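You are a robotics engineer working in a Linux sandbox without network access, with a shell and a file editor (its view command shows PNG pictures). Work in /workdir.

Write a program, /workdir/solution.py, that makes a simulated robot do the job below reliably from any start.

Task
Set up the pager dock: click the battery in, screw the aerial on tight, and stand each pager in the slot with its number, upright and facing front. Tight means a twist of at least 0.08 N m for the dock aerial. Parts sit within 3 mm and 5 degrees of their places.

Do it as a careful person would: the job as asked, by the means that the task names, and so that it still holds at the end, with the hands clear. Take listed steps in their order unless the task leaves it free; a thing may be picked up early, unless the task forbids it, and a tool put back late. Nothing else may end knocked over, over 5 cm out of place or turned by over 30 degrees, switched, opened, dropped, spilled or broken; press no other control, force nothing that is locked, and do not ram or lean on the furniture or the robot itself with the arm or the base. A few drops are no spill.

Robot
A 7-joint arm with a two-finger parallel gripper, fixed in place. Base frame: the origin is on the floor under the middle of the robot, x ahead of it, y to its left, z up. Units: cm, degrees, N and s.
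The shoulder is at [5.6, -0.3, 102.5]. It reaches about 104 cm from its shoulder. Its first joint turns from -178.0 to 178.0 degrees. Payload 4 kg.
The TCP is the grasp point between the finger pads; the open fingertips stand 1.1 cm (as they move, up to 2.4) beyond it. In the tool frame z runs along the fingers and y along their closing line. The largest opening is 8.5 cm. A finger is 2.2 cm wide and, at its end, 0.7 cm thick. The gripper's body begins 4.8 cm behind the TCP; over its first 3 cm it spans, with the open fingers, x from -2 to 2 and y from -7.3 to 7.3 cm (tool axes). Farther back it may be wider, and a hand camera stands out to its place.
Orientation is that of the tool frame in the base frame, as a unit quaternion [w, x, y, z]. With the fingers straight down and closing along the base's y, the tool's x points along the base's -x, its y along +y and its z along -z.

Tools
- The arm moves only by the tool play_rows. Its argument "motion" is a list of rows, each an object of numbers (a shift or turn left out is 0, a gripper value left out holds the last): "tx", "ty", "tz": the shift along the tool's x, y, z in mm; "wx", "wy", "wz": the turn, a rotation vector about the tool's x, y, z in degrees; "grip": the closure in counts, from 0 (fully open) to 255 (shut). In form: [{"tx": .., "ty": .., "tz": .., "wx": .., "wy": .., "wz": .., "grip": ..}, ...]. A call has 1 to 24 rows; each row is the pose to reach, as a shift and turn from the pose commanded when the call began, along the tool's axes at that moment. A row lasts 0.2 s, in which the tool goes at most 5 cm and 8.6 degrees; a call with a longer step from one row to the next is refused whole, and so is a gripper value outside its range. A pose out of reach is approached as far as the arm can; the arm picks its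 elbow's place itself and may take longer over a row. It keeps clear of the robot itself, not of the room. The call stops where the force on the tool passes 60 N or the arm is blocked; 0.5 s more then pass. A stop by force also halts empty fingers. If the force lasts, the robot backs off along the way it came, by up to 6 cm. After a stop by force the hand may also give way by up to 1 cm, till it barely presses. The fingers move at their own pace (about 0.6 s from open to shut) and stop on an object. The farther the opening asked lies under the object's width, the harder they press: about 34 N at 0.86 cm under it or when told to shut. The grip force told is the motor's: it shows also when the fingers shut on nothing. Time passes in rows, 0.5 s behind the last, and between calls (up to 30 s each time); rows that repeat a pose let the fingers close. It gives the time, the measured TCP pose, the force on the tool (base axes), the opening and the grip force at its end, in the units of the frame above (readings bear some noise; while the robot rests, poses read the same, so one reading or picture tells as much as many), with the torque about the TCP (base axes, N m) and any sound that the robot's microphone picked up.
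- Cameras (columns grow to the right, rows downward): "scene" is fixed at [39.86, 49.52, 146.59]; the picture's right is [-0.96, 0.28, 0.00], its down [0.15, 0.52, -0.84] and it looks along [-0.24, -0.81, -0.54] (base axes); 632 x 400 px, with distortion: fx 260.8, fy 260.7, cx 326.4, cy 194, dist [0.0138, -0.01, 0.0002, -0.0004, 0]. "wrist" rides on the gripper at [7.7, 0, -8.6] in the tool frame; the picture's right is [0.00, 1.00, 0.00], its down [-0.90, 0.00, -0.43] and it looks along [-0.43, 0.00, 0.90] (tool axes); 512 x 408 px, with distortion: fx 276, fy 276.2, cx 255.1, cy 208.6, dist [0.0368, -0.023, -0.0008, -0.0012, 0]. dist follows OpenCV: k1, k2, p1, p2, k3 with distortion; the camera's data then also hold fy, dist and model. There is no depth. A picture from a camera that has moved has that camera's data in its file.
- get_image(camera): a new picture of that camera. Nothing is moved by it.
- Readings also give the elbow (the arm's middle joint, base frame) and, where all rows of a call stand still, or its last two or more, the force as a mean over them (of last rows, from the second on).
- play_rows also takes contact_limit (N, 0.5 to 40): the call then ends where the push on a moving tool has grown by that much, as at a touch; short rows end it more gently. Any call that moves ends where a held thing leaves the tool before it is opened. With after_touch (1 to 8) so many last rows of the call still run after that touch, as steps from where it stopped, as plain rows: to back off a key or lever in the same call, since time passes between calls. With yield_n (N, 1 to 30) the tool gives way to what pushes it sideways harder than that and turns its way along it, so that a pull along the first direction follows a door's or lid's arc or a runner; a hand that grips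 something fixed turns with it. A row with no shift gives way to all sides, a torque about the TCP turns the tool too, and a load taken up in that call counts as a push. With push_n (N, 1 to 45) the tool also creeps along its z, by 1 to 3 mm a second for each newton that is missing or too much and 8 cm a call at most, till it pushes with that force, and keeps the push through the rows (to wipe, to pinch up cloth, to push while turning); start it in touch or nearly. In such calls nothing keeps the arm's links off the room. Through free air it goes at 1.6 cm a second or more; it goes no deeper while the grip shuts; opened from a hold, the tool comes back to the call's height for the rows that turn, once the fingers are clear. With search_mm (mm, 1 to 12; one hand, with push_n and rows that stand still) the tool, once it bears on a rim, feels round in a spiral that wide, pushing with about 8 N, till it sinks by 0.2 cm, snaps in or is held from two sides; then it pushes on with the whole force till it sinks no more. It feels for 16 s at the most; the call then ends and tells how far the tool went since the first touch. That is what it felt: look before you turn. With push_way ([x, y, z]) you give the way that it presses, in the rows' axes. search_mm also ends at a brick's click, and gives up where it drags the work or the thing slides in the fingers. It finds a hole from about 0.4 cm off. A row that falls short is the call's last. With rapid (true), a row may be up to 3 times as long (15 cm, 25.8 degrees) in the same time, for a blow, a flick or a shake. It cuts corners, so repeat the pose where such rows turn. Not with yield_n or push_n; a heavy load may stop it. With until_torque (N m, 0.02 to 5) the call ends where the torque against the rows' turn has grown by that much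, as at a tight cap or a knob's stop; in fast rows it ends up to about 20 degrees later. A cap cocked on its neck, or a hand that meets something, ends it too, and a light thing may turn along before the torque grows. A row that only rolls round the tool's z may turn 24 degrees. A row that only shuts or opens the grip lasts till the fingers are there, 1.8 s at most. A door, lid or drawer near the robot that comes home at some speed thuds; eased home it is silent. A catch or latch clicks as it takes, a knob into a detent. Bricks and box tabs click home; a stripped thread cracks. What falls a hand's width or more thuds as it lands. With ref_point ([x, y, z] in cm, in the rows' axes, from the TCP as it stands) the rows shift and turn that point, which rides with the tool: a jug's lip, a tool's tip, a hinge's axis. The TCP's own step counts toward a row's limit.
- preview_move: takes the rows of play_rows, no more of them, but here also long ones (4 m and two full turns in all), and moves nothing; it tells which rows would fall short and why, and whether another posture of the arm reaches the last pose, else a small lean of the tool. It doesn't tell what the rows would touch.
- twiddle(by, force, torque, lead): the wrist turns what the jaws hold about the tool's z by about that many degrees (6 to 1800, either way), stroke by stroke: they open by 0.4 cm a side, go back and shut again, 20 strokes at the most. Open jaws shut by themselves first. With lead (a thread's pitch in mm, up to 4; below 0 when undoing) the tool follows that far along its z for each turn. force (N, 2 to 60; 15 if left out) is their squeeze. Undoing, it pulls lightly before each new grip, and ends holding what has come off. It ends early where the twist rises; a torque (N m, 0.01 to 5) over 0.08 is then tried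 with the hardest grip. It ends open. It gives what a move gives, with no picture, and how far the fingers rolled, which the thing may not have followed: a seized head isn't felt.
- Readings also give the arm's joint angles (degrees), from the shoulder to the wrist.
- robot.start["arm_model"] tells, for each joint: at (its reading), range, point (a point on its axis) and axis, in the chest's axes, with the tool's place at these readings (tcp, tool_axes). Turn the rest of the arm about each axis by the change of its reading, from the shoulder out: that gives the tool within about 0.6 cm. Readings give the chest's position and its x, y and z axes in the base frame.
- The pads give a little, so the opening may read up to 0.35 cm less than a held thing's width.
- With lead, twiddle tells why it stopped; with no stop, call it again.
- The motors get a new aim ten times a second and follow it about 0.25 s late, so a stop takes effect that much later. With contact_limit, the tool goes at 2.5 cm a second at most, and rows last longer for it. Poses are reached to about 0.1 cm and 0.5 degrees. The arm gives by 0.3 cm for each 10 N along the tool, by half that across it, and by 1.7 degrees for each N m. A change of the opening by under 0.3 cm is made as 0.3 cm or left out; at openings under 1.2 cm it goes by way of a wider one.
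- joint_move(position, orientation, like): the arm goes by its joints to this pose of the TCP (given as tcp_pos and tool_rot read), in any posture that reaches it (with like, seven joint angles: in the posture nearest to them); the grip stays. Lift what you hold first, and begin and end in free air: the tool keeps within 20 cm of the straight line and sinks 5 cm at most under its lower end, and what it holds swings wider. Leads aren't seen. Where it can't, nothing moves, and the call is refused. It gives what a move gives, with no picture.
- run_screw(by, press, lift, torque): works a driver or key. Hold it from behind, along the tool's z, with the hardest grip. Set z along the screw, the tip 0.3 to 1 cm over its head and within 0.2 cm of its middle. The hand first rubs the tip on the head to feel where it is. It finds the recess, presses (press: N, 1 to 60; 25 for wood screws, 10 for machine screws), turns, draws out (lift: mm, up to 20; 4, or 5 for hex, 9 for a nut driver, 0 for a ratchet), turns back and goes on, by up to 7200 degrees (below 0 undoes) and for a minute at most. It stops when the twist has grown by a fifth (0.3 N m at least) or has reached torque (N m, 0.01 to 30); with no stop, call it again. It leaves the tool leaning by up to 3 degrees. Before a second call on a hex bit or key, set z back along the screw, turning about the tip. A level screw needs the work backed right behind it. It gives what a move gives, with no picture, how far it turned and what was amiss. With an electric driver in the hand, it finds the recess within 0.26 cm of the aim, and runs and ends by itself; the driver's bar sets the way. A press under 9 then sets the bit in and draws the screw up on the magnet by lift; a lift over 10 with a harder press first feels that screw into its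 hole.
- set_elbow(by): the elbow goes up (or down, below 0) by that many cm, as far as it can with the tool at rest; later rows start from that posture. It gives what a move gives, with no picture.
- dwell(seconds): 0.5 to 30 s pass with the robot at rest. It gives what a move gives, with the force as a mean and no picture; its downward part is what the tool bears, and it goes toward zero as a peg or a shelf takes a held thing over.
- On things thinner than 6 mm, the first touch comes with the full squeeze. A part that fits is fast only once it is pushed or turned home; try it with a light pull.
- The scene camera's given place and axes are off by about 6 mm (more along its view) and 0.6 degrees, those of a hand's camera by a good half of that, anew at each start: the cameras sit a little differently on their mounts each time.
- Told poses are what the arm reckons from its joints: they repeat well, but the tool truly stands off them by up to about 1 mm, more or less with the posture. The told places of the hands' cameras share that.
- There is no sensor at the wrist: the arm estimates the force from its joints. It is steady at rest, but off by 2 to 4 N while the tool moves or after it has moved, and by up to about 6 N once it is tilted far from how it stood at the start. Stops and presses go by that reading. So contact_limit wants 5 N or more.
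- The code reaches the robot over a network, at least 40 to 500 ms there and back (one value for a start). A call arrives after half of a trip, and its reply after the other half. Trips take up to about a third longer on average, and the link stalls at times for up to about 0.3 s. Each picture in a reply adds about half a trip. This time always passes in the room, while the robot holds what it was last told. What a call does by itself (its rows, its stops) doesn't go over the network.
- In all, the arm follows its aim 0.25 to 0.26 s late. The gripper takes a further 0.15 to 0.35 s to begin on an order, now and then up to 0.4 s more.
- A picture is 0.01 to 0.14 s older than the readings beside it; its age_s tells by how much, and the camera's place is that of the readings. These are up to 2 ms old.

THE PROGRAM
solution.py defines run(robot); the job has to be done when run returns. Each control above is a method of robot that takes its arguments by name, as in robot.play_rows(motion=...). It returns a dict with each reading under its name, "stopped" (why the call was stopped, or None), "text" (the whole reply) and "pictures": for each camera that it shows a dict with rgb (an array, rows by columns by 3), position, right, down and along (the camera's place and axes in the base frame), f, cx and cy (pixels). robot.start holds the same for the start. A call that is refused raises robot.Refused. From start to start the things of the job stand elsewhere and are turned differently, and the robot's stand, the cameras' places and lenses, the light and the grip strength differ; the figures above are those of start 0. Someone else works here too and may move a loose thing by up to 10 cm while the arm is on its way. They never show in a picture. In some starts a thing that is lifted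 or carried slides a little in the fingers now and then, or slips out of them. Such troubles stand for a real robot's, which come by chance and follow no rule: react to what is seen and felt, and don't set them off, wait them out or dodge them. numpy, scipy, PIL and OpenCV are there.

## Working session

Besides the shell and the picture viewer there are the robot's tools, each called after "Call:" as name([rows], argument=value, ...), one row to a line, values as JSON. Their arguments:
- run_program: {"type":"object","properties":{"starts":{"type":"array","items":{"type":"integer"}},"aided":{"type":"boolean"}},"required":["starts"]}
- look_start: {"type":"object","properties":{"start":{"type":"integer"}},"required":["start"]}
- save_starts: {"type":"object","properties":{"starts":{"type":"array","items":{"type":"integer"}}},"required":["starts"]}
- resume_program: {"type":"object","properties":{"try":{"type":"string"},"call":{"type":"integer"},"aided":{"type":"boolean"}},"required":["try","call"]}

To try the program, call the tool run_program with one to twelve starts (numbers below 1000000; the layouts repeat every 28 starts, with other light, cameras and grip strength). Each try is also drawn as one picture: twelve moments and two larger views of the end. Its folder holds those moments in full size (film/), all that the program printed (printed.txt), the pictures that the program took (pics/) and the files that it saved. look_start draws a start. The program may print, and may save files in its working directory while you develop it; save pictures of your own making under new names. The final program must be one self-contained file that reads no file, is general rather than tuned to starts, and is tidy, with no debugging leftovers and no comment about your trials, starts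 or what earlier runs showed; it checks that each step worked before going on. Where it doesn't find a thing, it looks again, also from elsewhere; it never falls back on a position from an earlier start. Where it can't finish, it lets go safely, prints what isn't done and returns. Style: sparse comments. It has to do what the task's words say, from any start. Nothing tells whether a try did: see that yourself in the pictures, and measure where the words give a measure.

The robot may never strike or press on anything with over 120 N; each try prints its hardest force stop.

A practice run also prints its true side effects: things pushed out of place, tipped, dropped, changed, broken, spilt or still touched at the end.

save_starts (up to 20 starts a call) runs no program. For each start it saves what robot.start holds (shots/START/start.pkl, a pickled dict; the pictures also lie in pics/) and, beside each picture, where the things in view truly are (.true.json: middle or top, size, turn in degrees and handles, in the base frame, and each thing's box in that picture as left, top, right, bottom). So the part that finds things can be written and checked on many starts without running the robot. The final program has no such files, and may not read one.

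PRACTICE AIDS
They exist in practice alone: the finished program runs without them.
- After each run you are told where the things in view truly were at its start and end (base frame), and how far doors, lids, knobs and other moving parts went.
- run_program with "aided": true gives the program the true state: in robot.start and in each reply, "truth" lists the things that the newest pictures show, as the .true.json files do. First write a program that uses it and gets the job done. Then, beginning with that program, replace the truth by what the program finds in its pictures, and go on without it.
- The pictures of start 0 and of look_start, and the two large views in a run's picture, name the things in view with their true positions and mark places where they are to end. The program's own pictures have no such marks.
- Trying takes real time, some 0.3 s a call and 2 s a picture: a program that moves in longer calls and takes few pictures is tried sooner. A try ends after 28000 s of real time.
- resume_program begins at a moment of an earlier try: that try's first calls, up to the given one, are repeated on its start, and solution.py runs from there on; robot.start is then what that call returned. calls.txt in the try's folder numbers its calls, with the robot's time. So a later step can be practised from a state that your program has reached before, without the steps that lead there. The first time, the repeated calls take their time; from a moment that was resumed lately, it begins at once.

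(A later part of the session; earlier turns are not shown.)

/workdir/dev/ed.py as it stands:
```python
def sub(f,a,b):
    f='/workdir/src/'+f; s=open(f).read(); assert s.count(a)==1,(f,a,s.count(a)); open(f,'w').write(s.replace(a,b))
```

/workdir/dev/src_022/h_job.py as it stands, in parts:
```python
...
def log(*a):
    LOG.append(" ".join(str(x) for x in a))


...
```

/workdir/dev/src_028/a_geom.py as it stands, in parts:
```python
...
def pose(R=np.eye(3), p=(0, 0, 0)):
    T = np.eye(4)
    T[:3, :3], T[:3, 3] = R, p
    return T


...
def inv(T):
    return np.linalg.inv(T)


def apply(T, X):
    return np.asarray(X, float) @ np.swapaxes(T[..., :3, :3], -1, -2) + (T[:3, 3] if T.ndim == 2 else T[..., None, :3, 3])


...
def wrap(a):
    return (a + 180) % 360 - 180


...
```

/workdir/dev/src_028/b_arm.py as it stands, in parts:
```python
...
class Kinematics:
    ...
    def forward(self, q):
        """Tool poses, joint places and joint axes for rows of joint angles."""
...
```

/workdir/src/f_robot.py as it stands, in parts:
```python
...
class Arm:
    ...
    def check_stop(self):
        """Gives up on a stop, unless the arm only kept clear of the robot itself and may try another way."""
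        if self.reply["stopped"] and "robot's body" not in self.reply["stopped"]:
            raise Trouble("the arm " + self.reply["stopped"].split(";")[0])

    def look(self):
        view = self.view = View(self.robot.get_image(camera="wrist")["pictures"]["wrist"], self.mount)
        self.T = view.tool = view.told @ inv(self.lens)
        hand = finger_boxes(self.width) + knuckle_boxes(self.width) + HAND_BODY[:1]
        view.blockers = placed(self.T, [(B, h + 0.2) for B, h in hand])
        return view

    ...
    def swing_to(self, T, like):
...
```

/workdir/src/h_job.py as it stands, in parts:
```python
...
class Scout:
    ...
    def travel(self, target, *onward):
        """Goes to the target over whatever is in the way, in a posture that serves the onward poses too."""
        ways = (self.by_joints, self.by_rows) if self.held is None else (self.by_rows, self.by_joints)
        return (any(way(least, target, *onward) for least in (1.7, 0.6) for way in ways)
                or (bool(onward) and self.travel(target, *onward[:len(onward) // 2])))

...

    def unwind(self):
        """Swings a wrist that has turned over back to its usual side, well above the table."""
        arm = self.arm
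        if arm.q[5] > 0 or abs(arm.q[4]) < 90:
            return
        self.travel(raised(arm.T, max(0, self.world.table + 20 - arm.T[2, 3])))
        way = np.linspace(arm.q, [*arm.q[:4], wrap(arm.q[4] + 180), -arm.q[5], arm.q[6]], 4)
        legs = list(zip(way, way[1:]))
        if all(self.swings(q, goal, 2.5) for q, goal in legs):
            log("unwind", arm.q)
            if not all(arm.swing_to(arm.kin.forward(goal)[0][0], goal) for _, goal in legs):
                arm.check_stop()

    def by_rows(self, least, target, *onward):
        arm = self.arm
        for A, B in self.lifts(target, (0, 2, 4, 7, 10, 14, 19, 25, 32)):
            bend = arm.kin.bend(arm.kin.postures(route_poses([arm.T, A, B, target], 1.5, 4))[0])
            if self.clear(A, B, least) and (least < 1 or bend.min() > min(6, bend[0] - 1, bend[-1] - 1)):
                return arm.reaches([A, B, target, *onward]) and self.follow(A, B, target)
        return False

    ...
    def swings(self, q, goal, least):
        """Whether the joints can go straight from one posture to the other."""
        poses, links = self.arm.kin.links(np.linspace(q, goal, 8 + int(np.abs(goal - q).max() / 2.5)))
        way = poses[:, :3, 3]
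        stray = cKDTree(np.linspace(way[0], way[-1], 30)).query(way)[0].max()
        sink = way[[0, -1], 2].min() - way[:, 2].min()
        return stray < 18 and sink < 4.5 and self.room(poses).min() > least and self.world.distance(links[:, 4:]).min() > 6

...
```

View /tmp/a.png

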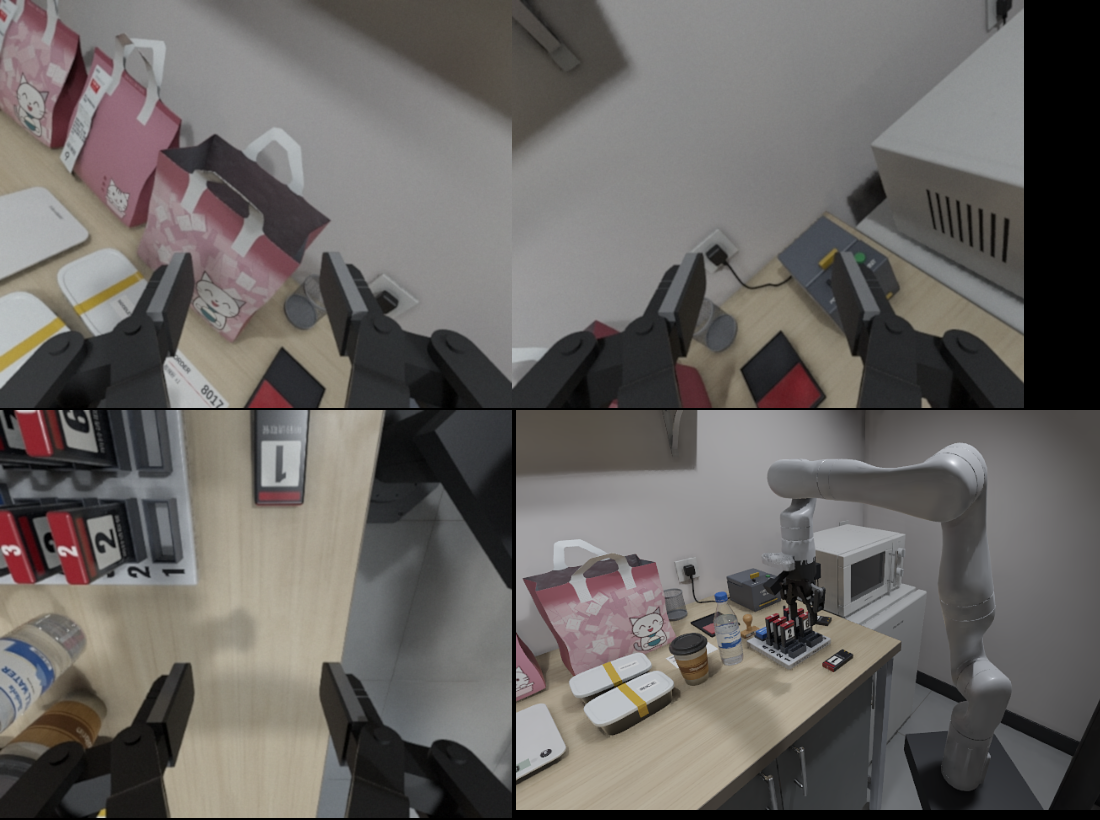

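```bash
cd /workdir; python - <<'E'
exec(open('/workdir/dev/ed.py').read())
s=open('src/h_job.py').read()
a=s.index('    def unwind(self):'); b=s.index('    def by_rows(self')
s=s[:a]+'''    def unwind(self):
        """Swings a wrist that has turned over back to its usual side, high above the dock."""
        arm, dock = self.arm, self.world.dock
        if arm.q[5] > 0 or abs(arm.q[4]) < 90:
            return
        any(self.travel(pose(arm.T[:3, :3], p)) for p in apply(dock, [(x, -17, 20) for x in (-4, 4, -12)]))
        way = np.linspace(arm.q, [*arm.q[:4], wrap(arm.q[4] + 180), -arm.q[5], arm.q[6]], 4)
        poses = arm.kin.forward(way)[0]
        if (inv(dock) @ poses)[:, 1, 3].max() < 13 and all(self.swings(q, goal, 2.5) for q, goal in zip(way, way[1:])):
            log("unwind", arm.q)
            if not all(arm.swing_to(T, goal) for T, goal in zip(poses[1:], way[1:])):
                arm.check_stop()

'''+s[b:]
open('src/h_job.py','w').write(s)
sub('h_job.py','''        any(self.travel(pose(arm.T[:3, :3], p)) for p in apply(dock, [(x, -17, 20) for x in (-4, 4, -12)]))
''','''        if not any(self.travel(pose(arm.T[:3, :3], apply(dock, (x, -17, 20)))) for x in (-4, 4, -12)):
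            return
''')
sub('h_job.py','''        if arm.q[5] > 0 or abs(arm.q[4]) < 90:
            return
        if not any(self.travel(pose(arm.T[:3, :3], apply(dock, (x, -17, 20)))) for x in (-4, 4, -12)):
            return
''','''        spots = [pose(arm.T[:3, :3], apply(dock, (x, -17, 20))) for x in (-4, 4, -12)]
        if arm.q[5] > 0 or abs(arm.q[4]) < 90 or not any(map(self.travel, spots)) or arm.q[5] > 0:
            return
''')
E
sed -n '/def unwind/,/def by_rows/p' src/h_job.py; sed -n '/^def apply/,/^$/p;/^def wrap/,/^$/p' src/a_geom.py
```

```text
    def unwind(self):
        """Swings a wrist that has turned over back to its usual side, high above the dock."""
        arm, dock = self.arm, self.world.dock
        spots = [pose(arm.T[:3, :3], apply(dock, (x, -17, 20))) for x in (-4, 4, -12)]
        if arm.q[5] > 0 or abs(arm.q[4]) < 90 or not any(map(self.travel, spots)) or arm.q[5] > 0:
            return
        way = np.linspace(arm.q, [*arm.q[:4], wrap(arm.q[4] + 180), -arm.q[5], arm.q[6]], 4)
        poses = arm.kin.forward(way)[0]
        if (inv(dock) @ poses)[:, 1, 3].max() < 13 and all(self.swings(q, goal, 2.5) for q, goal in zip(way, way[1:])):
            log("unwind", arm.q)
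            if not all(arm.swing_to(T, goal) for T, goal in zip(poses[1:], way[1:])):
                arm.check_stop()

    def by_rows(self, least, target, *onward):
def apply(T, X):
    return np.asarray(X, float) @ np.swapaxes(T[..., :3, :3], -1, -2) + (T[:3, 3] if T.ndim == 2 else T[..., None, :3, 3])

def wrap(a):
    return (a + 180) % 360 - 180
```

```bash
cd /workdir; python - <<'E'
exec(open('/workdir/dev/ed.py').read())
sub('h_job.py','''        if arm.q[5] > 0 or abs(arm.q[4]) < 90 or not any(map(self.travel, spots)) or arm.q[5] > 0:
''','''        if not (arm.turned_over() and any(map(self.travel, spots)) and arm.turned_over()):
''')
sub('f_robot.py','''    def look(self):''','''    def turned_over(self):
        return abs(self.q[4]) > 90 and self.q[5] < 0

    def look(self):''')
E
dev/mk.sh dev/tail.py; rm -rf dev/src_031; cp -r src dev/src_031
```

```text
(no output)
```

Call:
run_program(starts=[300,366,394,328,356,358,348,329,344,345,305,311])

```text
start 300: the program ran to its end; ended at 906 s after 461 calls; force stops 0; side effects: none; picture: runs/031_start300/film.png
truly, at the start (base frame, cm): number six pager middle [57.2, -7.8, 91.6], turned -161.0 degrees; number three pager middle [46.1, -13.4, 91.6], turned -133.0 degrees; number eight pager middle [39.5, -19.8, 91.6], turned -132.0 degrees; number one pager middle [34.8, -26.0, 91.6], turned -135.0 degrees; number four pager middle [27.7, -29.5, 91.6], turned -135.0 degrees; number seven pager middle [21.7, -35.8, 91.6], turned -125.0 degrees; number two pager middle [57.1, -23.8, 91.6], turned -147.0 degrees; number five pager middle [39.7, -51.0, 91.6], turned -113.0 degrees; dock battery middle [56.1, -54.8, 92.0], turned 42.0 degrees; dock aerial middle [62.2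, -16.3, 94.4], turned -153.0 degrees; pager dock middle [49.2, -36.4, 93.1], turned -135.0 degrees; lid middle [65.4, -30.0, 111.9], turned -135.0 degrees; water bottle middle [65.4, -30.0, 101.5], turned -135.0 degrees
truly, at the end (base frame, cm): number six pager middle [43.6, -35.9, 97.7], turned -135.0 degrees; number three pager middle [51.1, -33.2, 97.7], turned -135.0 degrees; number eight pager middle [48.4, -40.7, 97.7], turned -135.0 degrees; number one pager middle [46.2, -28.4, 97.7], turned -135.0 degrees; number four pager middle [53.4, -35.5, 97.7], turned -135.0 degrees; number seven pager middle [46.0, -38.3, 97.7], turned -135.0 degrees; number two pager middle [48.6, -30.7, 97.7], turned -135.0 degrees; number five pager middle [41.1, -33.5, 97.7], turned -135.0 degrees; dock battery middle [56.6, -39.6, 94.2], turned -135.0 degrees; dock aerial middle [50.8, -45.7, 97.0], turned 162.0 degrees; pager dock middle [49.2, -36.4, 93.1], turned -135.0 degrees; lid middle [65.4, -30.0, 111.9], turned -135.0 degrees; water bottle middle [65.4, -30.0, 101.5], turned -135.0 degrees; rubber stamp middle [62.9, -44.5, 94.8], turned -135.0 degrees; lid middle [73.3, -22.4, 102.5], turned -135.0 degrees; takeaway cup middle [73.2, -22.3, 96.5], turned -135.0 degrees
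truly, parts that move: microwave door turns from 0 (shut) to 100 (open) degrees: 0 at the start, 0 to 0 on the way, 0 at the end; power slider slides from 0 (shut) to 12 (open) mm: 12 at the start, 12 to 12 on the way, 12 at the end; print key slides from 0 (shut) to 2 (open) mm: -0 at the start, -0 to -0 on the way, -0 at the end; paper lid turns from 0 (shut) to 100 (open) degrees: -0 at the start, -0 to -0 on the way, -0 at the end; ink pad lid turns from 0 (shut) to 180 (open) degrees: 180 at the start, 180 to 180 on the way, 180 at the end
The dock is set up.
cpu 46

start 366: the program ran to its end; ended at 957 s after 443 calls; force stops 0; side effects: none; picture: runs/031_start366/film.png
truly, at the start (base frame, cm): number six pager middle [36.7, -48.7, 91.6], turned 152.0 degrees; number three pager middle [25.0, -47.3, 91.6], turned 178.0 degrees; number eight pager middle [18.0, -47.3, 91.6], turned 179.0 degrees; number one pager middle [11.4, -45.9, 91.6], turned -175.0 degrees; number four pager middle [4.6, -48.9, 91.6], turned 178.0 degrees; number seven pager middle [-3.4, -48.6, 91.6], turned -167.0 degrees; number two pager middle [29.6, -61.4, 91.6], turned 175.0 degrees; number five pager middle [-3.3, -66.4, 91.6], turned 160.0 degrees; dock battery middle [-1.3, -78.2, 92.0], turned 150.0 degrees; dock aerial middle [36.6, -60.1, 94.4], turned -153.0 degrees
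truly, at the end (base frame, cm): number six pager middle [10.5, -60.8, 97.7], turned 179.0 degrees; number three pager middle [17.7, -64.4, 97.7], turned 179.0 degrees; number eight pager middle [10.4, -67.6, 97.7], turned 179.0 degrees; number one pager middle [17.8, -57.5, 97.7], turned 179.0 degrees; number four pager middle [17.6, -67.7, 97.7], turned 179.0 degrees; number seven pager middle [10.4, -64.2, 97.7], turned 179.0 degrees; number two pager middle [17.7, -60.9, 97.7], turned 179.0 degrees; number five pager middle [10.6, -57.4, 97.7], turned 179.0 degrees; dock battery middle [16.9, -72.8, 94.2], turned 179.0 degrees; dock aerial middle [8.4, -72.8, 97.0], turned 176.0 degrees; pager dock middle [14.0, -65.2, 93.1], turned 179.0 degrees; lid middle [30.0, -72.5, 111.9], turned 180.0 degrees; water bottle middle [30.0, -72.5, 101.5], turned 180.0 degrees; rubber stamp middle [18.0, -81.0, 94.8], turned 180.0 degrees; lid middle [41.0, -72.7, 102.5], turned 180.0 degrees; takeaway cup middle [41.0, -72.5, 96.5], turned 180.0 degrees
truly, parts that move: power slider slides from 0 (shut) to 12 (open) mm: 12 at the start, 12 to 12 on the way, 12 at the end; print key slides from 0 (shut) to 2 (open) mm: -0 at the start, -0 to -0 on the way, -0 at the end; microwave door turns from 0 (shut) to 100 (open) degrees: 0 at the start, 0 to 0 on the way, 0 at the end; paper lid turns from 0 (shut) to 100 (open) degrees: -0 at the start, -0 to -0 on the way, -0 at the end; ink pad lid turns from 0 (shut) to 180 (open) degrees: 180 at the start, 180 to 180 on the way, 180 at the end
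The dock is set up.
cpu 37

start 394: the program ran to its end; ended at 980 s after 460 calls; force stops 0; side effects: none; picture: runs/031_start394/film.png
truly, at the start (base frame, cm): number six pager middle [36.7, -48.7, 91.6], turned 152.0 degrees; number three pager middle [25.0, -47.3, 91.6], turned 178.0 degrees; number eight pager middle [18.0, -47.3, 91.6], turned 179.0 degrees; number one pager middle [11.4, -45.9, 91.6], turned -175.0 degrees; number four pager middle [4.6, -48.9, 91.6], turned 178.0 degrees; number seven pager middle [-3.3, -48.6, 91.6], turned -167.0 degrees; number two pager middle [29.6, -61.4, 91.6], turned 175.0 degrees; number five pager middle [-3.3, -66.4, 91.6], turned 160.0 degrees; dock battery middle [-1.2, -78.2, 92.0], turned 150.0 degrees; dock aerial middle [36.6, -60.1, 94.4], turned -153.0 degrees
truly, at the end (base frame, cm): number six pager middle [10.5, -60.8, 97.7], turned 179.0 degrees; number three pager middle [17.6, -64.3, 97.7], turned 179.0 degrees; number eight pager middle [10.3, -67.6, 97.7], turned 179.0 degrees; number one pager middle [17.8, -57.5, 97.7], turned 179.0 degrees; number four pager middle [17.5, -67.7, 97.7], turned 179.0 degrees; number seven pager middle [10.4, -64.1, 97.7], turned 179.0 degrees; number two pager middle [17.7, -60.9, 97.7], turned 179.0 degrees; number five pager middle [10.6, -57.3, 97.7], turned 179.0 degrees; dock battery middle [16.8, -72.8, 94.2], turned 179.0 degrees; dock aerial middle [8.3, -72.8, 97.0], turned 175.0 degrees; pager dock middle [14.0, -65.2, 93.1], turned 179.0 degrees; lid middle [30.0, -72.5, 111.9], turned 180.0 degrees; water bottle middle [30.0, -72.5, 101.5], turned -180.0 degrees; rubber stamp middle [18.0, -81.0, 94.8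], turned -180.0 degrees; lid middle [41.0, -72.6, 102.5], turned -180.0 degrees; takeaway cup middle [41.0, -72.5, 96.5], turned -180.0 degrees
truly, parts that move: power slider slides from 0 (shut) to 12 (open) mm: 12 at the start, 12 to 12 on the way, 12 at the end; print key slides from 0 (shut) to 2 (open) mm: -0 at the start, -0 to -0 on the way, -0 at the end; microwave door turns from 0 (shut) to 100 (open) degrees: 0 at the start, 0 to 0 on the way, 0 at the end; paper lid turns from 0 (shut) to 100 (open) degrees: -0 at the start, -0 to -0 on the way, -0 at the end; ink pad lid turns from 0 (shut) to 180 (open) degrees: 180 at the start, 180 to 180 on the way, 180 at the end; right bench cupboard door turns from 0 (shut) to 108 (open) degrees: 0 at the start, 0 to 0 on the way, 0 at the end
Trouble: the pager 4 isn't where it was.
The dock is set up.
cpu 39

start 328: the program ran to its end; ended at 1394 s after 694 calls; force stops 0; side effects: none; picture: runs/031_start328/film.png
truly, at the start (base frame, cm): number six pager middle [57.2, -7.8, 91.6], turned -161.0 degrees; number three pager middle [46.1, -13.4, 91.6], turned -133.0 degrees; number eight pager middle [39.5, -19.8, 91.6], turned -132.0 degrees; number one pager middle [34.8, -26.0, 91.6], turned -135.0 degrees; number four pager middle [27.7, -29.5, 91.6], turned -135.0 degrees; number seven pager middle [21.7, -35.8, 91.6], turned -125.0 degrees; number two pager middle [57.1, -23.8, 91.6], turned -147.0 degrees; number five pager middle [39.7, -51.0, 91.6], turned -113.0 degrees; dock battery middle [56.1, -54.8, 92.0], turned 42.0 degrees; dock aerial middle [62.2, -16.3, 94.4], turned -153.0 degrees; microwave door middle [18.0, -75.1, 99.1], turned to 0.0 degrees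 (shut 0.0, open 100.0)
truly, at the end (base frame, cm): number six pager middle [43.6, -35.8, 97.7], turned -135.0 degrees; number three pager middle [51.0, -33.1, 97.7], turned -135.0 degrees; number eight pager middle [48.3, -40.7, 97.7], turned -135.0 degrees; number one pager middle [46.2, -28.3, 97.7], turned -135.0 degrees; number four pager middle [53.5, -35.5, 97.7], turned -135.0 degrees; number seven pager middle [45.9, -38.3, 97.7], turned -135.0 degrees; number two pager middle [48.6, -30.7, 97.7], turned -135.0 degrees; number five pager middle [41.1, -33.4, 97.7], turned -135.0 degrees; dock battery middle [56.6, -39.5, 94.2], turned -135.0 degrees; dock aerial middle [50.7, -45.7, 97.0], turned 162.0 degrees; pager dock middle [49.2, -36.4, 93.1], turned -135.0 degrees; lid middle [65.4, -30.0, 111.9], turned -135.0 degrees; water bottle middle [65.4, -30.0, 101.5], turned -135.0 degrees; rubber stamp middle [62.9, -44.5, 94.8], turned -135.0 degrees; lid middle [73.3, -22.4, 102.5], turned -135.0 degrees; takeaway cup middle [73.2, -22.3, 96.5], turned -135.0 degrees
truly, parts that move: microwave door turns from 0 (shut) to 100 (open) degrees: 0 at the start, 0 to 0 on the way, 0 at the end; power slider slides from 0 (shut) to 12 (open) mm: 12 at the start, 12 to 12 on the way, 12 at the end; print key slides from 0 (shut) to 2 (open) mm: -0 at the start, -0 to -0 on the way, -0 at the end; paper lid turns from 0 (shut) to 100 (open) degrees: -0 at the start, -0 to -0 on the way, -0 at the end; ink pad lid turns from 0 (shut) to 180 (open) degrees: 180 at the start, 180 to 180 on the way, 180 at the end
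Trouble: the aerial isn't tight yet.
The dock is set up.
cpu 53

start 356: the program ran to its end; ended at 1027 s after 508 calls; force stops 0; side effects: none; picture: runs/031_start356/film.png
truly, at the start (base frame, cm): number six pager middle [57.2, -7.8, 91.6], turned -161.0 degrees; number three pager middle [46.1, -13.4, 91.6], turned -133.0 degrees; number eight pager middle [39.5, -19.8, 91.6], turned -132.0 degrees; number one pager middle [34.8, -26.0, 91.6], turned -135.0 degrees; number four pager middle [27.7, -29.5, 91.6], turned -135.0 degrees; number seven pager middle [21.7, -35.8, 91.6], turned -125.0 degrees; number two pager middle [57.1, -23.8, 91.6], turned -147.0 degrees; number five pager middle [39.7, -51.0, 91.6], turned -113.0 degrees; dock battery middle [56.1, -54.8, 92.0], turned 42.0 degrees; dock aerial middle [62.2, -16.3, 94.4], turned -153.0 degrees; lid middle [65.4, -30.0, 111.9], turned -135.0 degrees; water bottle middle [65.4, -30.0, 101.5], turned -135.0 degrees; pager dock middle [49.2, -36.4, 93.1], turned -135.0 degrees; lid middle [73.3, -22.4, 102.5], turned -135.0 degrees
truly, at the end (base frame, cm): number six pager middle [43.5, -35.8, 97.7], turned -135.0 degrees; number three pager middle [51.0, -33.2, 97.7], turned -135.0 degrees; number eight pager middle [48.3, -40.7, 97.7], turned -135.0 degrees; number one pager middle [46.2, -28.3, 97.7], turned -135.0 degrees; number four pager middle [53.5, -35.5, 97.7], turned -135.0 degrees; number seven pager middle [45.9, -38.2, 97.7], turned -135.0 degrees; number two pager middle [48.6, -30.7, 97.7], turned -135.0 degrees; number five pager middle [41.1, -33.4, 97.7], turned -135.0 degrees; dock battery middle [56.6, -39.6, 94.2], turned -135.0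 degrees; dock aerial middle [50.7, -45.7, 97.0], turned 132.0 degrees; pager dock middle [49.2, -36.4, 93.1], turned -135.0 degrees; lid middle [65.4, -30.0, 111.9], turned -135.0 degrees; water bottle middle [65.4, -30.0, 101.5], turned -135.0 degrees; rubber stamp middle [62.9, -44.5, 94.8], turned -135.0 degrees; lid middle [73.3, -22.4, 102.5], turned -135.0 degrees; takeaway cup middle [73.2, -22.3, 96.5], turned -135.0 degrees
truly, parts that move: power slider slides from 0 (shut) to 12 (open) mm: 12 at the start, 12 to 12 on the way, 12 at the end; print key slides from 0 (shut) to 2 (open) mm: -0 at the start, -0 to -0 on the way, -0 at the end; microwave door turns from 0 (shut) to 100 (open) degrees: 0 at the start, 0 to 0 on the way, 0 at the end; paper lid turns from 0 (shut) to 100 (open) degrees: -0 at the start, -0 to -0 on the way, -0 at the end
The dock is set up.
cpu 51

start 358: the program ran to its end; ended at 914 s after 441 calls; force stops 0; side effects: none; picture: runs/031_start358/film.png
truly, at the start (base frame, cm): number six pager middle [51.6, -47.5, 91.6], turned -163.0 degrees; number three pager middle [36.5, -42.3, 91.6], turned -178.0 degrees; number eight pager middle [27.8, -41.7, 91.6], turned -173.0 degrees; number one pager middle [21.0, -42.6, 91.6], turned 178.0 degrees; number four pager middle [14.2, -41.0, 91.6], turned -178.0 degrees; number seven pager middle [6.3, -42.4, 91.6], turned -169.0 degrees; number two pager middle [37.5, -55.7, 91.6], turned -175.0 degrees; number five pager middle [6.6, -54.5, 91.6], turned 151.0 degrees; dock battery middle [10.5, -76.1, 92.0], turned 175.0 degrees; dock aerial middle [44.4, -48.1, 94.4], turned -179.0 degrees; pager dock middle [24.0, -60.5, 93.1], turned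 180.0 degrees; lid middle [40.0, -67.5, 111.9], turned 180.0 degrees
truly, at the end (base frame, cm): number six pager middle [20.4, -56.1, 97.7], turned 180.0 degrees; number three pager middle [27.6, -59.5, 97.7], turned 180.0 degrees; number eight pager middle [20.4, -62.9, 97.7], turned 180.0 degrees; number one pager middle [27.6, -52.7, 97.7], turned 180.0 degrees; number four pager middle [27.6, -62.9, 97.7], turned 180.0 degrees; number seven pager middle [20.3, -59.5, 97.7], turned 180.0 degrees; number two pager middle [27.6, -56.1, 97.7], turned 180.0 degrees; number five pager middle [20.4, -52.7, 97.7], turned 180.0 degrees; dock battery middle [26.9, -68.0, 94.2], turned -180.0 degrees; dock aerial middle [18.4, -68.2, 97.0], turned 151.0 degrees; lid middle [40.0, -67.5, 111.9], turned 180.0 degrees; pager dock middle [24.0, -60.5, 93.1], turned 180.0 degrees; water bottle middle [40.0, -67.5, 101.5], turned 180.0 degrees; rubber stamp middle [28.0, -76.0, 94.8], turned 180.0 degrees; lid middle [51.0, -67.7, 102.5], turned 180.0 degrees; takeaway cup middle [51.0, -67.5, 96.5], turned 180.0 degrees
truly, parts that move: microwave door turns from 0 (shut) to 100 (open) degrees: 0 at the start, 0 to 0 on the way, 0 at the end; power slider slides from 0 (shut) to 12 (open) mm: 12 at the start, 12 to 12 on the way, 12 at the end; print key slides from 0 (shut) to 2 (open) mm: -0 at the start, -0 to -0 on the way, -0 at the end; paper lid turns from 0 (shut) to 100 (open) degrees: -0 at the start, -0 to -0 on the way, -0 at the end; ink pad lid turns from 0 (shut) to 180 (open) degrees: 180 at the start, 180 to 180 on the way, 180 at the end
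The dock is set up.
cpu 37

start 348: the program ran to its end; ended at 1173 s after 596 calls; force stops 0; side effects: none; picture: runs/031_start348/film.png
truly, at the start (base frame, cm): number six pager middle [56.0, -11.6, 91.6], turned -146.0 degrees; number three pager middle [39.9, -13.6, 91.6], turned -121.0 degrees; number eight pager middle [33.9, -18.0, 91.6], turned -136.0 degrees; number one pager middle [28.4, -25.6, 91.6], turned -147.0 degrees; number four pager middle [20.6, -30.3, 91.6], turned -129.0 degrees; number seven pager middle [16.2, -38.5, 91.6], turned -124.0 degrees; number two pager middle [50.4, -23.2, 91.6], turned -141.0 degrees; number five pager middle [26.5, -46.8, 91.6], turned -127.0 degrees; dock battery middle [40.0, -53.8, 92.0], turned 76.0 degrees; dock aerial middle [46.5, -11.2, 94.4], turned -146.0 degrees; lid middle [58.3, -30.0, 111.9], turned -135.0 degrees; lid middle [66.2, -22.4, 102.5], turned -135.0 degrees; water bottle middle [58.3, -30.0, 101.5], turned -135.0 degrees; takeaway cup middle [66.1, -22.3, 96.5], turned -135.0 degrees; pager dock middle [42.1, -36.4, 93.1], turned -135.0 degrees
truly, at the end (base frame, cm): number six pager middle [36.5, -35.9, 97.7], turned -135.0 degrees; number three pager middle [44.0, -33.2, 97.7], turned -135.0 degrees; number eight pager middle [41.3, -40.7, 97.7], turned -135.0 degrees; number one pager middle [39.2, -28.4, 97.7], turned -135.0 degrees; number four pager middle [46.3, -35.6, 97.7], turned -135.0 degrees; number seven pager middle [38.9, -38.3, 97.7], turned -135.0 degrees; number two pager middle [41.6, -30.8, 97.7], turned -135.0 degrees; number five pager middle [34.0, -33.5, 97.7], turned -135.0 degrees; dock battery middle [49.5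, -39.7, 94.2], turned -135.0 degrees; dock aerial middle [43.6, -45.8, 97.0], turned 139.0 degrees; lid middle [58.3, -30.0, 111.9], turned -135.0 degrees; pager dock middle [42.1, -36.5, 93.1], turned -135.0 degrees; water bottle middle [58.3, -30.0, 101.5], turned -135.0 degrees; lid middle [66.2, -22.4, 102.5], turned -135.0 degrees; rubber stamp middle [55.9, -44.5, 94.8], turned -135.0 degrees; takeaway cup middle [66.1, -22.3, 96.5], turned -135.0 degrees
truly, parts that move: power slider slides from 0 (shut) to 12 (open) mm: 12 at the start, 12 to 12 on the way, 12 at the end; print key slides from 0 (shut) to 2 (open) mm: -0 at the start, -0 to -0 on the way, -0 at the end; microwave door turns from 0 (shut) to 100 (open) degrees: 0 at the start, 0 to 0 on the way, 0 at the end; ink pad lid turns from 0 (shut) to 180 (open) degrees: 180 at the start, 180 to 180 on the way, 180 at the end
Trouble: the pager 4 isn't in the fingers.
Trouble: the arm stopped in row 4: the held thing left the tool.
Trouble: the pager 8 isn't in the fingers.
Trouble: the pager 1 isn't in the fingers.
Trouble: the arm stopped in row 7: the held thing left the tool.
The dock is set up.
cpu 60

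start 329: the program ran to its end; ended at 1000 s after 449 calls; force stops 0; side effects: none; picture: runs/031_start329/film.png
truly, at the start (base frame, cm): number six pager middle [58.6, -13.0, 91.6], turned -143.0 degrees; number three pager middle [53.2, -21.0, 91.6], turned -163.0 degrees; number eight pager middle [47.5, -27.1, 91.6], turned -135.0 degrees; number one pager middle [41.3, -32.3, 91.6], turned -144.0 degrees; number four pager middle [35.6, -37.8, 91.6], turned -132.0 degrees; number seven pager middle [30.3, -44.6, 91.6], turned -114.0 degrees; number two pager middle [62.6, -30.0, 91.6], turned -145.0 degrees; number five pager middle [38.9, -52.9, 91.6], turned -141.0 degrees; dock battery middle [49.8, -57.2, 92.0], turned -148.0 degrees; dock aerial middle [69.2, -23.1, 94.4], turned -114.0 degrees
truly, at the end (base frame, cm): number six pager middle [50.6, -42.9, 97.7], turned -135.0 degrees; number three pager middle [58.1, -40.2, 97.7], turned -135.0 degrees; number eight pager middle [55.3, -47.7, 97.7], turned -135.0 degrees; number one pager middle [53.2, -35.4, 97.7], turned -135.0 degrees; number four pager middle [60.5, -42.6, 97.7], turned -135.0 degrees; number seven pager middle [52.9, -45.3, 97.7], turned -135.0 degrees; number two pager middle [55.6, -37.8, 97.7], turned -135.0 degrees; number five pager middle [48.1, -40.5, 97.7], turned -135.0 degrees; dock battery middle [63.6, -46.7, 94.2], turned -135.0 degrees; dock aerial middle [57.7, -52.8, 97.0], turned -130.0 degrees; pager dock middle [56.2, -43.5, 93.1], turned -135.0 degrees; lid middle [72.5, -37.1, 111.9], turned -135.0 degrees; water bottle middle [72.5, -37.1, 101.5], turned -135.0 degrees; rubber stamp middle [70.0, -51.6, 94.8], turned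 -135.0 degrees; lid middle [80.4, -29.4, 102.5], turned -135.0 degrees; takeaway cup middle [80.3, -29.3, 96.5], turned -135.0 degrees
truly, parts that move: power slider slides from 0 (shut) to 12 (open) mm: 12 at the start, 12 to 12 on the way, 12 at the end; print key slides from 0 (shut) to 2 (open) mm: -0 at the start, -0 to -0 on the way, -0 at the end; microwave door turns from 0 (shut) to 100 (open) degrees: 0 at the start, 0 to 0 on the way, 0 at the end
The dock is set up.
cpu 36

start 344: the program ran to its end; ended at 881 s after 449 calls; force stops 0; side effects: none; picture: runs/031_start344/film.png
truly, at the start (base frame, cm): number six pager middle [45.9, -55.3, 91.6], turned -169.0 degrees; number three pager middle [35.9, -40.5, 91.6], turned -178.0 degrees; number eight pager middle [26.8, -41.9, 91.6], turned 164.0 degrees; number one pager middle [16.4, -43.3, 91.6], turned -177.0 degrees; number four pager middle [9.7, -43.2, 91.6], turned 177.0 degrees; number seven pager middle [-0.2, -43.4, 91.6], turned 163.0 degrees; number two pager middle [34.6, -54.5, 91.6], turned -177.0 degrees; number five pager middle [4.7, -55.6, 91.6], turned 175.0 degrees; dock battery middle [2.2, -65.4, 92.0], turned -155.0 degrees; dock aerial middle [40.2, -55.5, 94.4], turned 180.0 degrees
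truly, at the end (base frame, cm): number six pager middle [15.4, -56.1, 97.7], turned 180.0 degrees; number three pager middle [22.5, -59.6, 97.7], turned 180.0 degrees; number eight pager middle [15.4, -62.9, 97.7], turned 180.0 degrees; number one pager middle [22.6, -52.8, 97.7], turned 180.0 degrees; number four pager middle [22.5, -63.0, 97.7], turned 180.0 degrees; number seven pager middle [15.3, -59.5, 97.7], turned 180.0 degrees; number two pager middle [22.5, -56.2, 97.7], turned -180.0 degrees; number five pager middle [15.4, -52.7, 97.7], turned 180.0 degrees; dock battery middle [22.0, -68.0, 94.2], turned -180.0 degrees; dock aerial middle [13.5, -68.2, 97.0], turned 120.0 degrees; pager dock middle [19.0, -60.5, 93.1], turned 180.0 degrees; lid middle [35.0, -67.5, 111.9], turned 180.0 degrees; water bottle middle [35.0, -67.5, 101.5], turned 180.0 degrees; rubber stamp middle [23.0, -76.0, 94.8], turned 180.0 degrees; lid middle [46.0, -67.7, 102.5], turned 180.0 degrees; takeaway cup middle [46.0, -67.5, 96.5], turned 180.0 degrees
truly, parts that move: power slider slides from 0 (shut) to 12 (open) mm: 12 at the start, 12 to 12 on the way, 12 at the end; print key slides from 0 (shut) to 2 (open) mm: -0 at the start, -0 to -0 on the way, -0 at the end; microwave door turns from 0 (shut) to 100 (open) degrees: 0 at the start, 0 to 0 on the way, 0 at the end
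The dock is set up.
cpu 38

start 345: the program ran to its end; ended at 966 s after 447 calls; force stops 0; side effects: none; picture: runs/031_start345/film.png
truly, at the start (base frame, cm): number six pager middle [42.1, -42.4, 91.6], turned -161.0 degrees; number three pager middle [32.0, -42.7, 91.6], turned 163.0 degrees; number eight pager middle [23.0, -40.8, 91.6], turned 170.0 degrees; number one pager middle [15.7, -42.8, 91.6], turned -178.0 degrees; number four pager middle [8.8, -42.6, 91.6], turned -177.0 degrees; number seven pager middle [-0.7, -42.2, 91.6], turned -179.0 degrees; number two pager middle [33.2, -54.7, 91.6], turned -167.0 degrees; number five pager middle [2.8, -54.1, 91.6], turned 156.0 degrees; dock battery middle [3.3, -71.7, 92.0], turned -156.0 degrees; dock aerial middle [41.6, -56.2, 94.4], turned 161.0 degrees; pager dock middle [19.0, -60.5, 93.1], turned 180.0 degrees; lid middle [35.0, -67.5, 111.9], turned 180.0 degrees; water bottle middle [35.0, -67.5, 101.5], turned 180.0 degrees
truly, at the end (base frame, cm): number six pager middle [15.4, -56.2, 97.7], turned -180.0 degrees; number three pager middle [22.6, -59.6, 97.7], turned -180.0 degrees; number eight pager middle [15.3, -63.0, 97.7], turned 180.0 degrees; number one pager middle [22.6, -52.8, 97.7], turned 180.0 degrees; number four pager middle [22.5, -62.9, 97.7], turned 180.0 degrees; number seven pager middle [15.4, -59.5, 97.7], turned 180.0 degrees; number two pager middle [22.6, -56.2, 97.7], turned -180.0 degrees; number five pager middle [15.4, -52.8, 97.7], turned -180.0 degrees; dock battery middle [22.0, -68.0, 94.2], turned -180.0 degrees; dock aerial middle [13.5, -68.2, 97.0], turned 131.0 degrees; pager dock middle [19.0, -60.5,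 93.1], turned -180.0 degrees; lid middle [35.0, -67.5, 111.9], turned 180.0 degrees; water bottle middle [35.0, -67.5, 101.5], turned 180.0 degrees; rubber stamp middle [23.0, -76.0, 94.8], turned 180.0 degrees; lid middle [46.0, -67.7, 102.5], turned 180.0 degrees; takeaway cup middle [46.0, -67.5, 96.5], turned 180.0 degrees
truly, parts that move: microwave door turns from 0 (shut) to 100 (open) degrees: 0 at the start, 0 to 0 on the way, 0 at the end; power slider slides from 0 (shut) to 12 (open) mm: 12 at the start, 12 to 12 on the way, 12 at the end; print key slides from 0 (shut) to 2 (open) mm: -0 at the start, -0 to -0 on the way, -0 at the end; ink pad lid turns from 0 (shut) to 180 (open) degrees: 180 at the start, 180 to 180 on the way, 180 at the end
The dock is set up.
cpu 36

start 305: the program ran to its end; ended at 940 s after 474 calls; force stops 0; side effects: none; picture: runs/031_start305/film.png
truly, at the start (base frame, cm): number six pager middle [53.8, -6.0, 91.6], turned -164.0 degrees; number three pager middle [42.4, -10.3, 91.6], turned -129.0 degrees; number eight pager middle [35.5, -16.8, 91.6], turned -136.0 degrees; number one pager middle [29.7, -20.9, 91.6], turned -134.0 degrees; number four pager middle [26.8, -27.8, 91.6], turned -139.0 degrees; number seven pager middle [19.2, -32.1, 91.6], turned -133.0 degrees; number two pager middle [53.5, -19.9, 91.6], turned -136.0 degrees; number five pager middle [27.6, -42.0, 91.6], turned -140.0 degrees; dock battery middle [38.5, -50.7, 92.0], turned -58.0 degrees; dock aerial middle [57.7, -16.5, 94.4], turned -117.0 degrees; lid middle [61.9, -26.5, 111.9], turned -135.0 degrees
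truly, at the end (base frame, cm): number six pager middle [39.9, -32.4, 97.7], turned -135.0 degrees; number three pager middle [47.5, -29.6, 97.7], turned -135.0 degrees; number eight pager middle [44.8, -37.1, 97.7], turned -134.0 degrees; number one pager middle [42.6, -24.9, 97.7], turned -135.0 degrees; number four pager middle [49.9, -32.1, 97.7], turned -135.0 degrees; number seven pager middle [42.4, -34.8, 97.7], turned -135.0 degrees; number two pager middle [45.0, -27.3, 97.7], turned -135.0 degrees; number five pager middle [37.5, -30.0, 97.7], turned -135.0 degrees; dock battery middle [53.0, -36.1, 94.2], turned -135.0 degrees; dock aerial middle [47.2, -42.2, 97.0], turned 168.0 degrees; pager dock middle [45.6, -32.9, 93.1], turned -135.0 degrees; lid middle [61.9, -26.5, 111.9], turned -135.0 degrees; water bottle middle [61.9, -26.5, 101.5], turned -135.0 degrees; rubber stamp middle [59.4, -41.0, 94.8], turned -135.0 degrees; lid middle [69.8, -18.8, 102.5], turned -135.0 degrees; power slider middle [60.0, -61.4, 102.6], slid to 1.2 (shut 0.0, open 1.2)
truly, parts that move: power slider slides from 0 (shut) to 12 (open) mm: 12 at the start, 12 to 12 on the way, 12 at the end; print key slides from 0 (shut) to 2 (open) mm: -0 at the start, -0 to -0 on the way, -0 at the end; microwave door turns from 0 (shut) to 100 (open) degrees: 0 at the start, 0 to 0 on the way, 0 at the end
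The dock is set up.
cpu 49

start 311: the program ran to its end; ended at 1042 s after 452 calls; force stops 0; side effects: none; picture: runs/031_start311/film.png
truly, at the start (base frame, cm): number six pager middle [58.3, -8.8, 91.6], turned -147.0 degrees; number three pager middle [45.9, -12.4, 91.6], turned -132.0 degrees; number eight pager middle [40.5, -17.4, 91.6], turned -144.0 degrees; number one pager middle [34.3, -24.4, 91.6], turned -139.0 degrees; number four pager middle [27.8, -29.7, 91.6], turned -132.0 degrees; number seven pager middle [24.5, -36.4, 91.6], turned -125.0 degrees; number two pager middle [54.2, -21.7, 91.6], turned -126.0 degrees; number five pager middle [35.1, -43.1, 91.6], turned -135.0 degrees; dock battery middle [39.4, -51.6, 92.0], turned -128.0 degrees; dock aerial middle [64.3, -19.0, 94.4], turned -130.0 degrees; pager dock middle [49.2, -36.4, 93.1], turned -135.0 degrees; lid middle [65.4, -30.0, 111.9], turned -135.0 degrees; water bottle middle [65.4, -30.0, 101.5], turned -135.0 degrees
truly, at the end (base frame, cm): number six pager middle [43.5, -35.9, 97.7], turned -135.0 degrees; number three pager middle [50.9, -33.2, 97.7], turned -135.0 degrees; number eight pager middle [48.3, -40.7, 97.7], turned -135.0 degrees; number one pager middle [46.2, -28.4, 97.7], turned -135.0 degrees; number four pager middle [53.4, -35.6, 97.7], turned -135.0 degrees; number seven pager middle [45.9, -38.2, 97.7], turned -135.0 degrees; number two pager middle [48.5, -30.8, 97.7], turned -135.0 degrees; number five pager middle [41.1, -33.4, 97.7], turned -135.0 degrees; dock battery middle [56.5, -39.6, 94.2], turned -135.0 degrees; dock aerial middle [50.6, -45.7, 97.0], turned -148.0 degrees; pager dock middle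 [49.1, -36.4, 93.1], turned -135.0 degrees; lid middle [65.4, -30.0, 111.9], turned -135.0 degrees; water bottle middle [65.4, -30.0, 101.5], turned -135.0 degrees; rubber stamp middle [62.9, -44.5, 94.8], turned -135.0 degrees; lid middle [73.3, -22.4, 102.5], turned -135.0 degrees; takeaway cup middle [73.2, -22.3, 96.5], turned -135.0 degrees
truly, parts that move: microwave door turns from 0 (shut) to 100 (open) degrees: 0 at the start, 0 to 0 on the way, 0 at the end; power slider slides from 0 (shut) to 12 (open) mm: 12 at the start, 12 to 12 on the way, 12 at the end; print key slides from 0 (shut) to 2 (open) mm: -0 at the start, -0 to -0 on the way, -0 at the end; paper lid turns from 0 (shut) to 100 (open) degrees: -0 at the start, -0 to -0 on the way, -0 at the end
The dock is set up.
cpu 42
```

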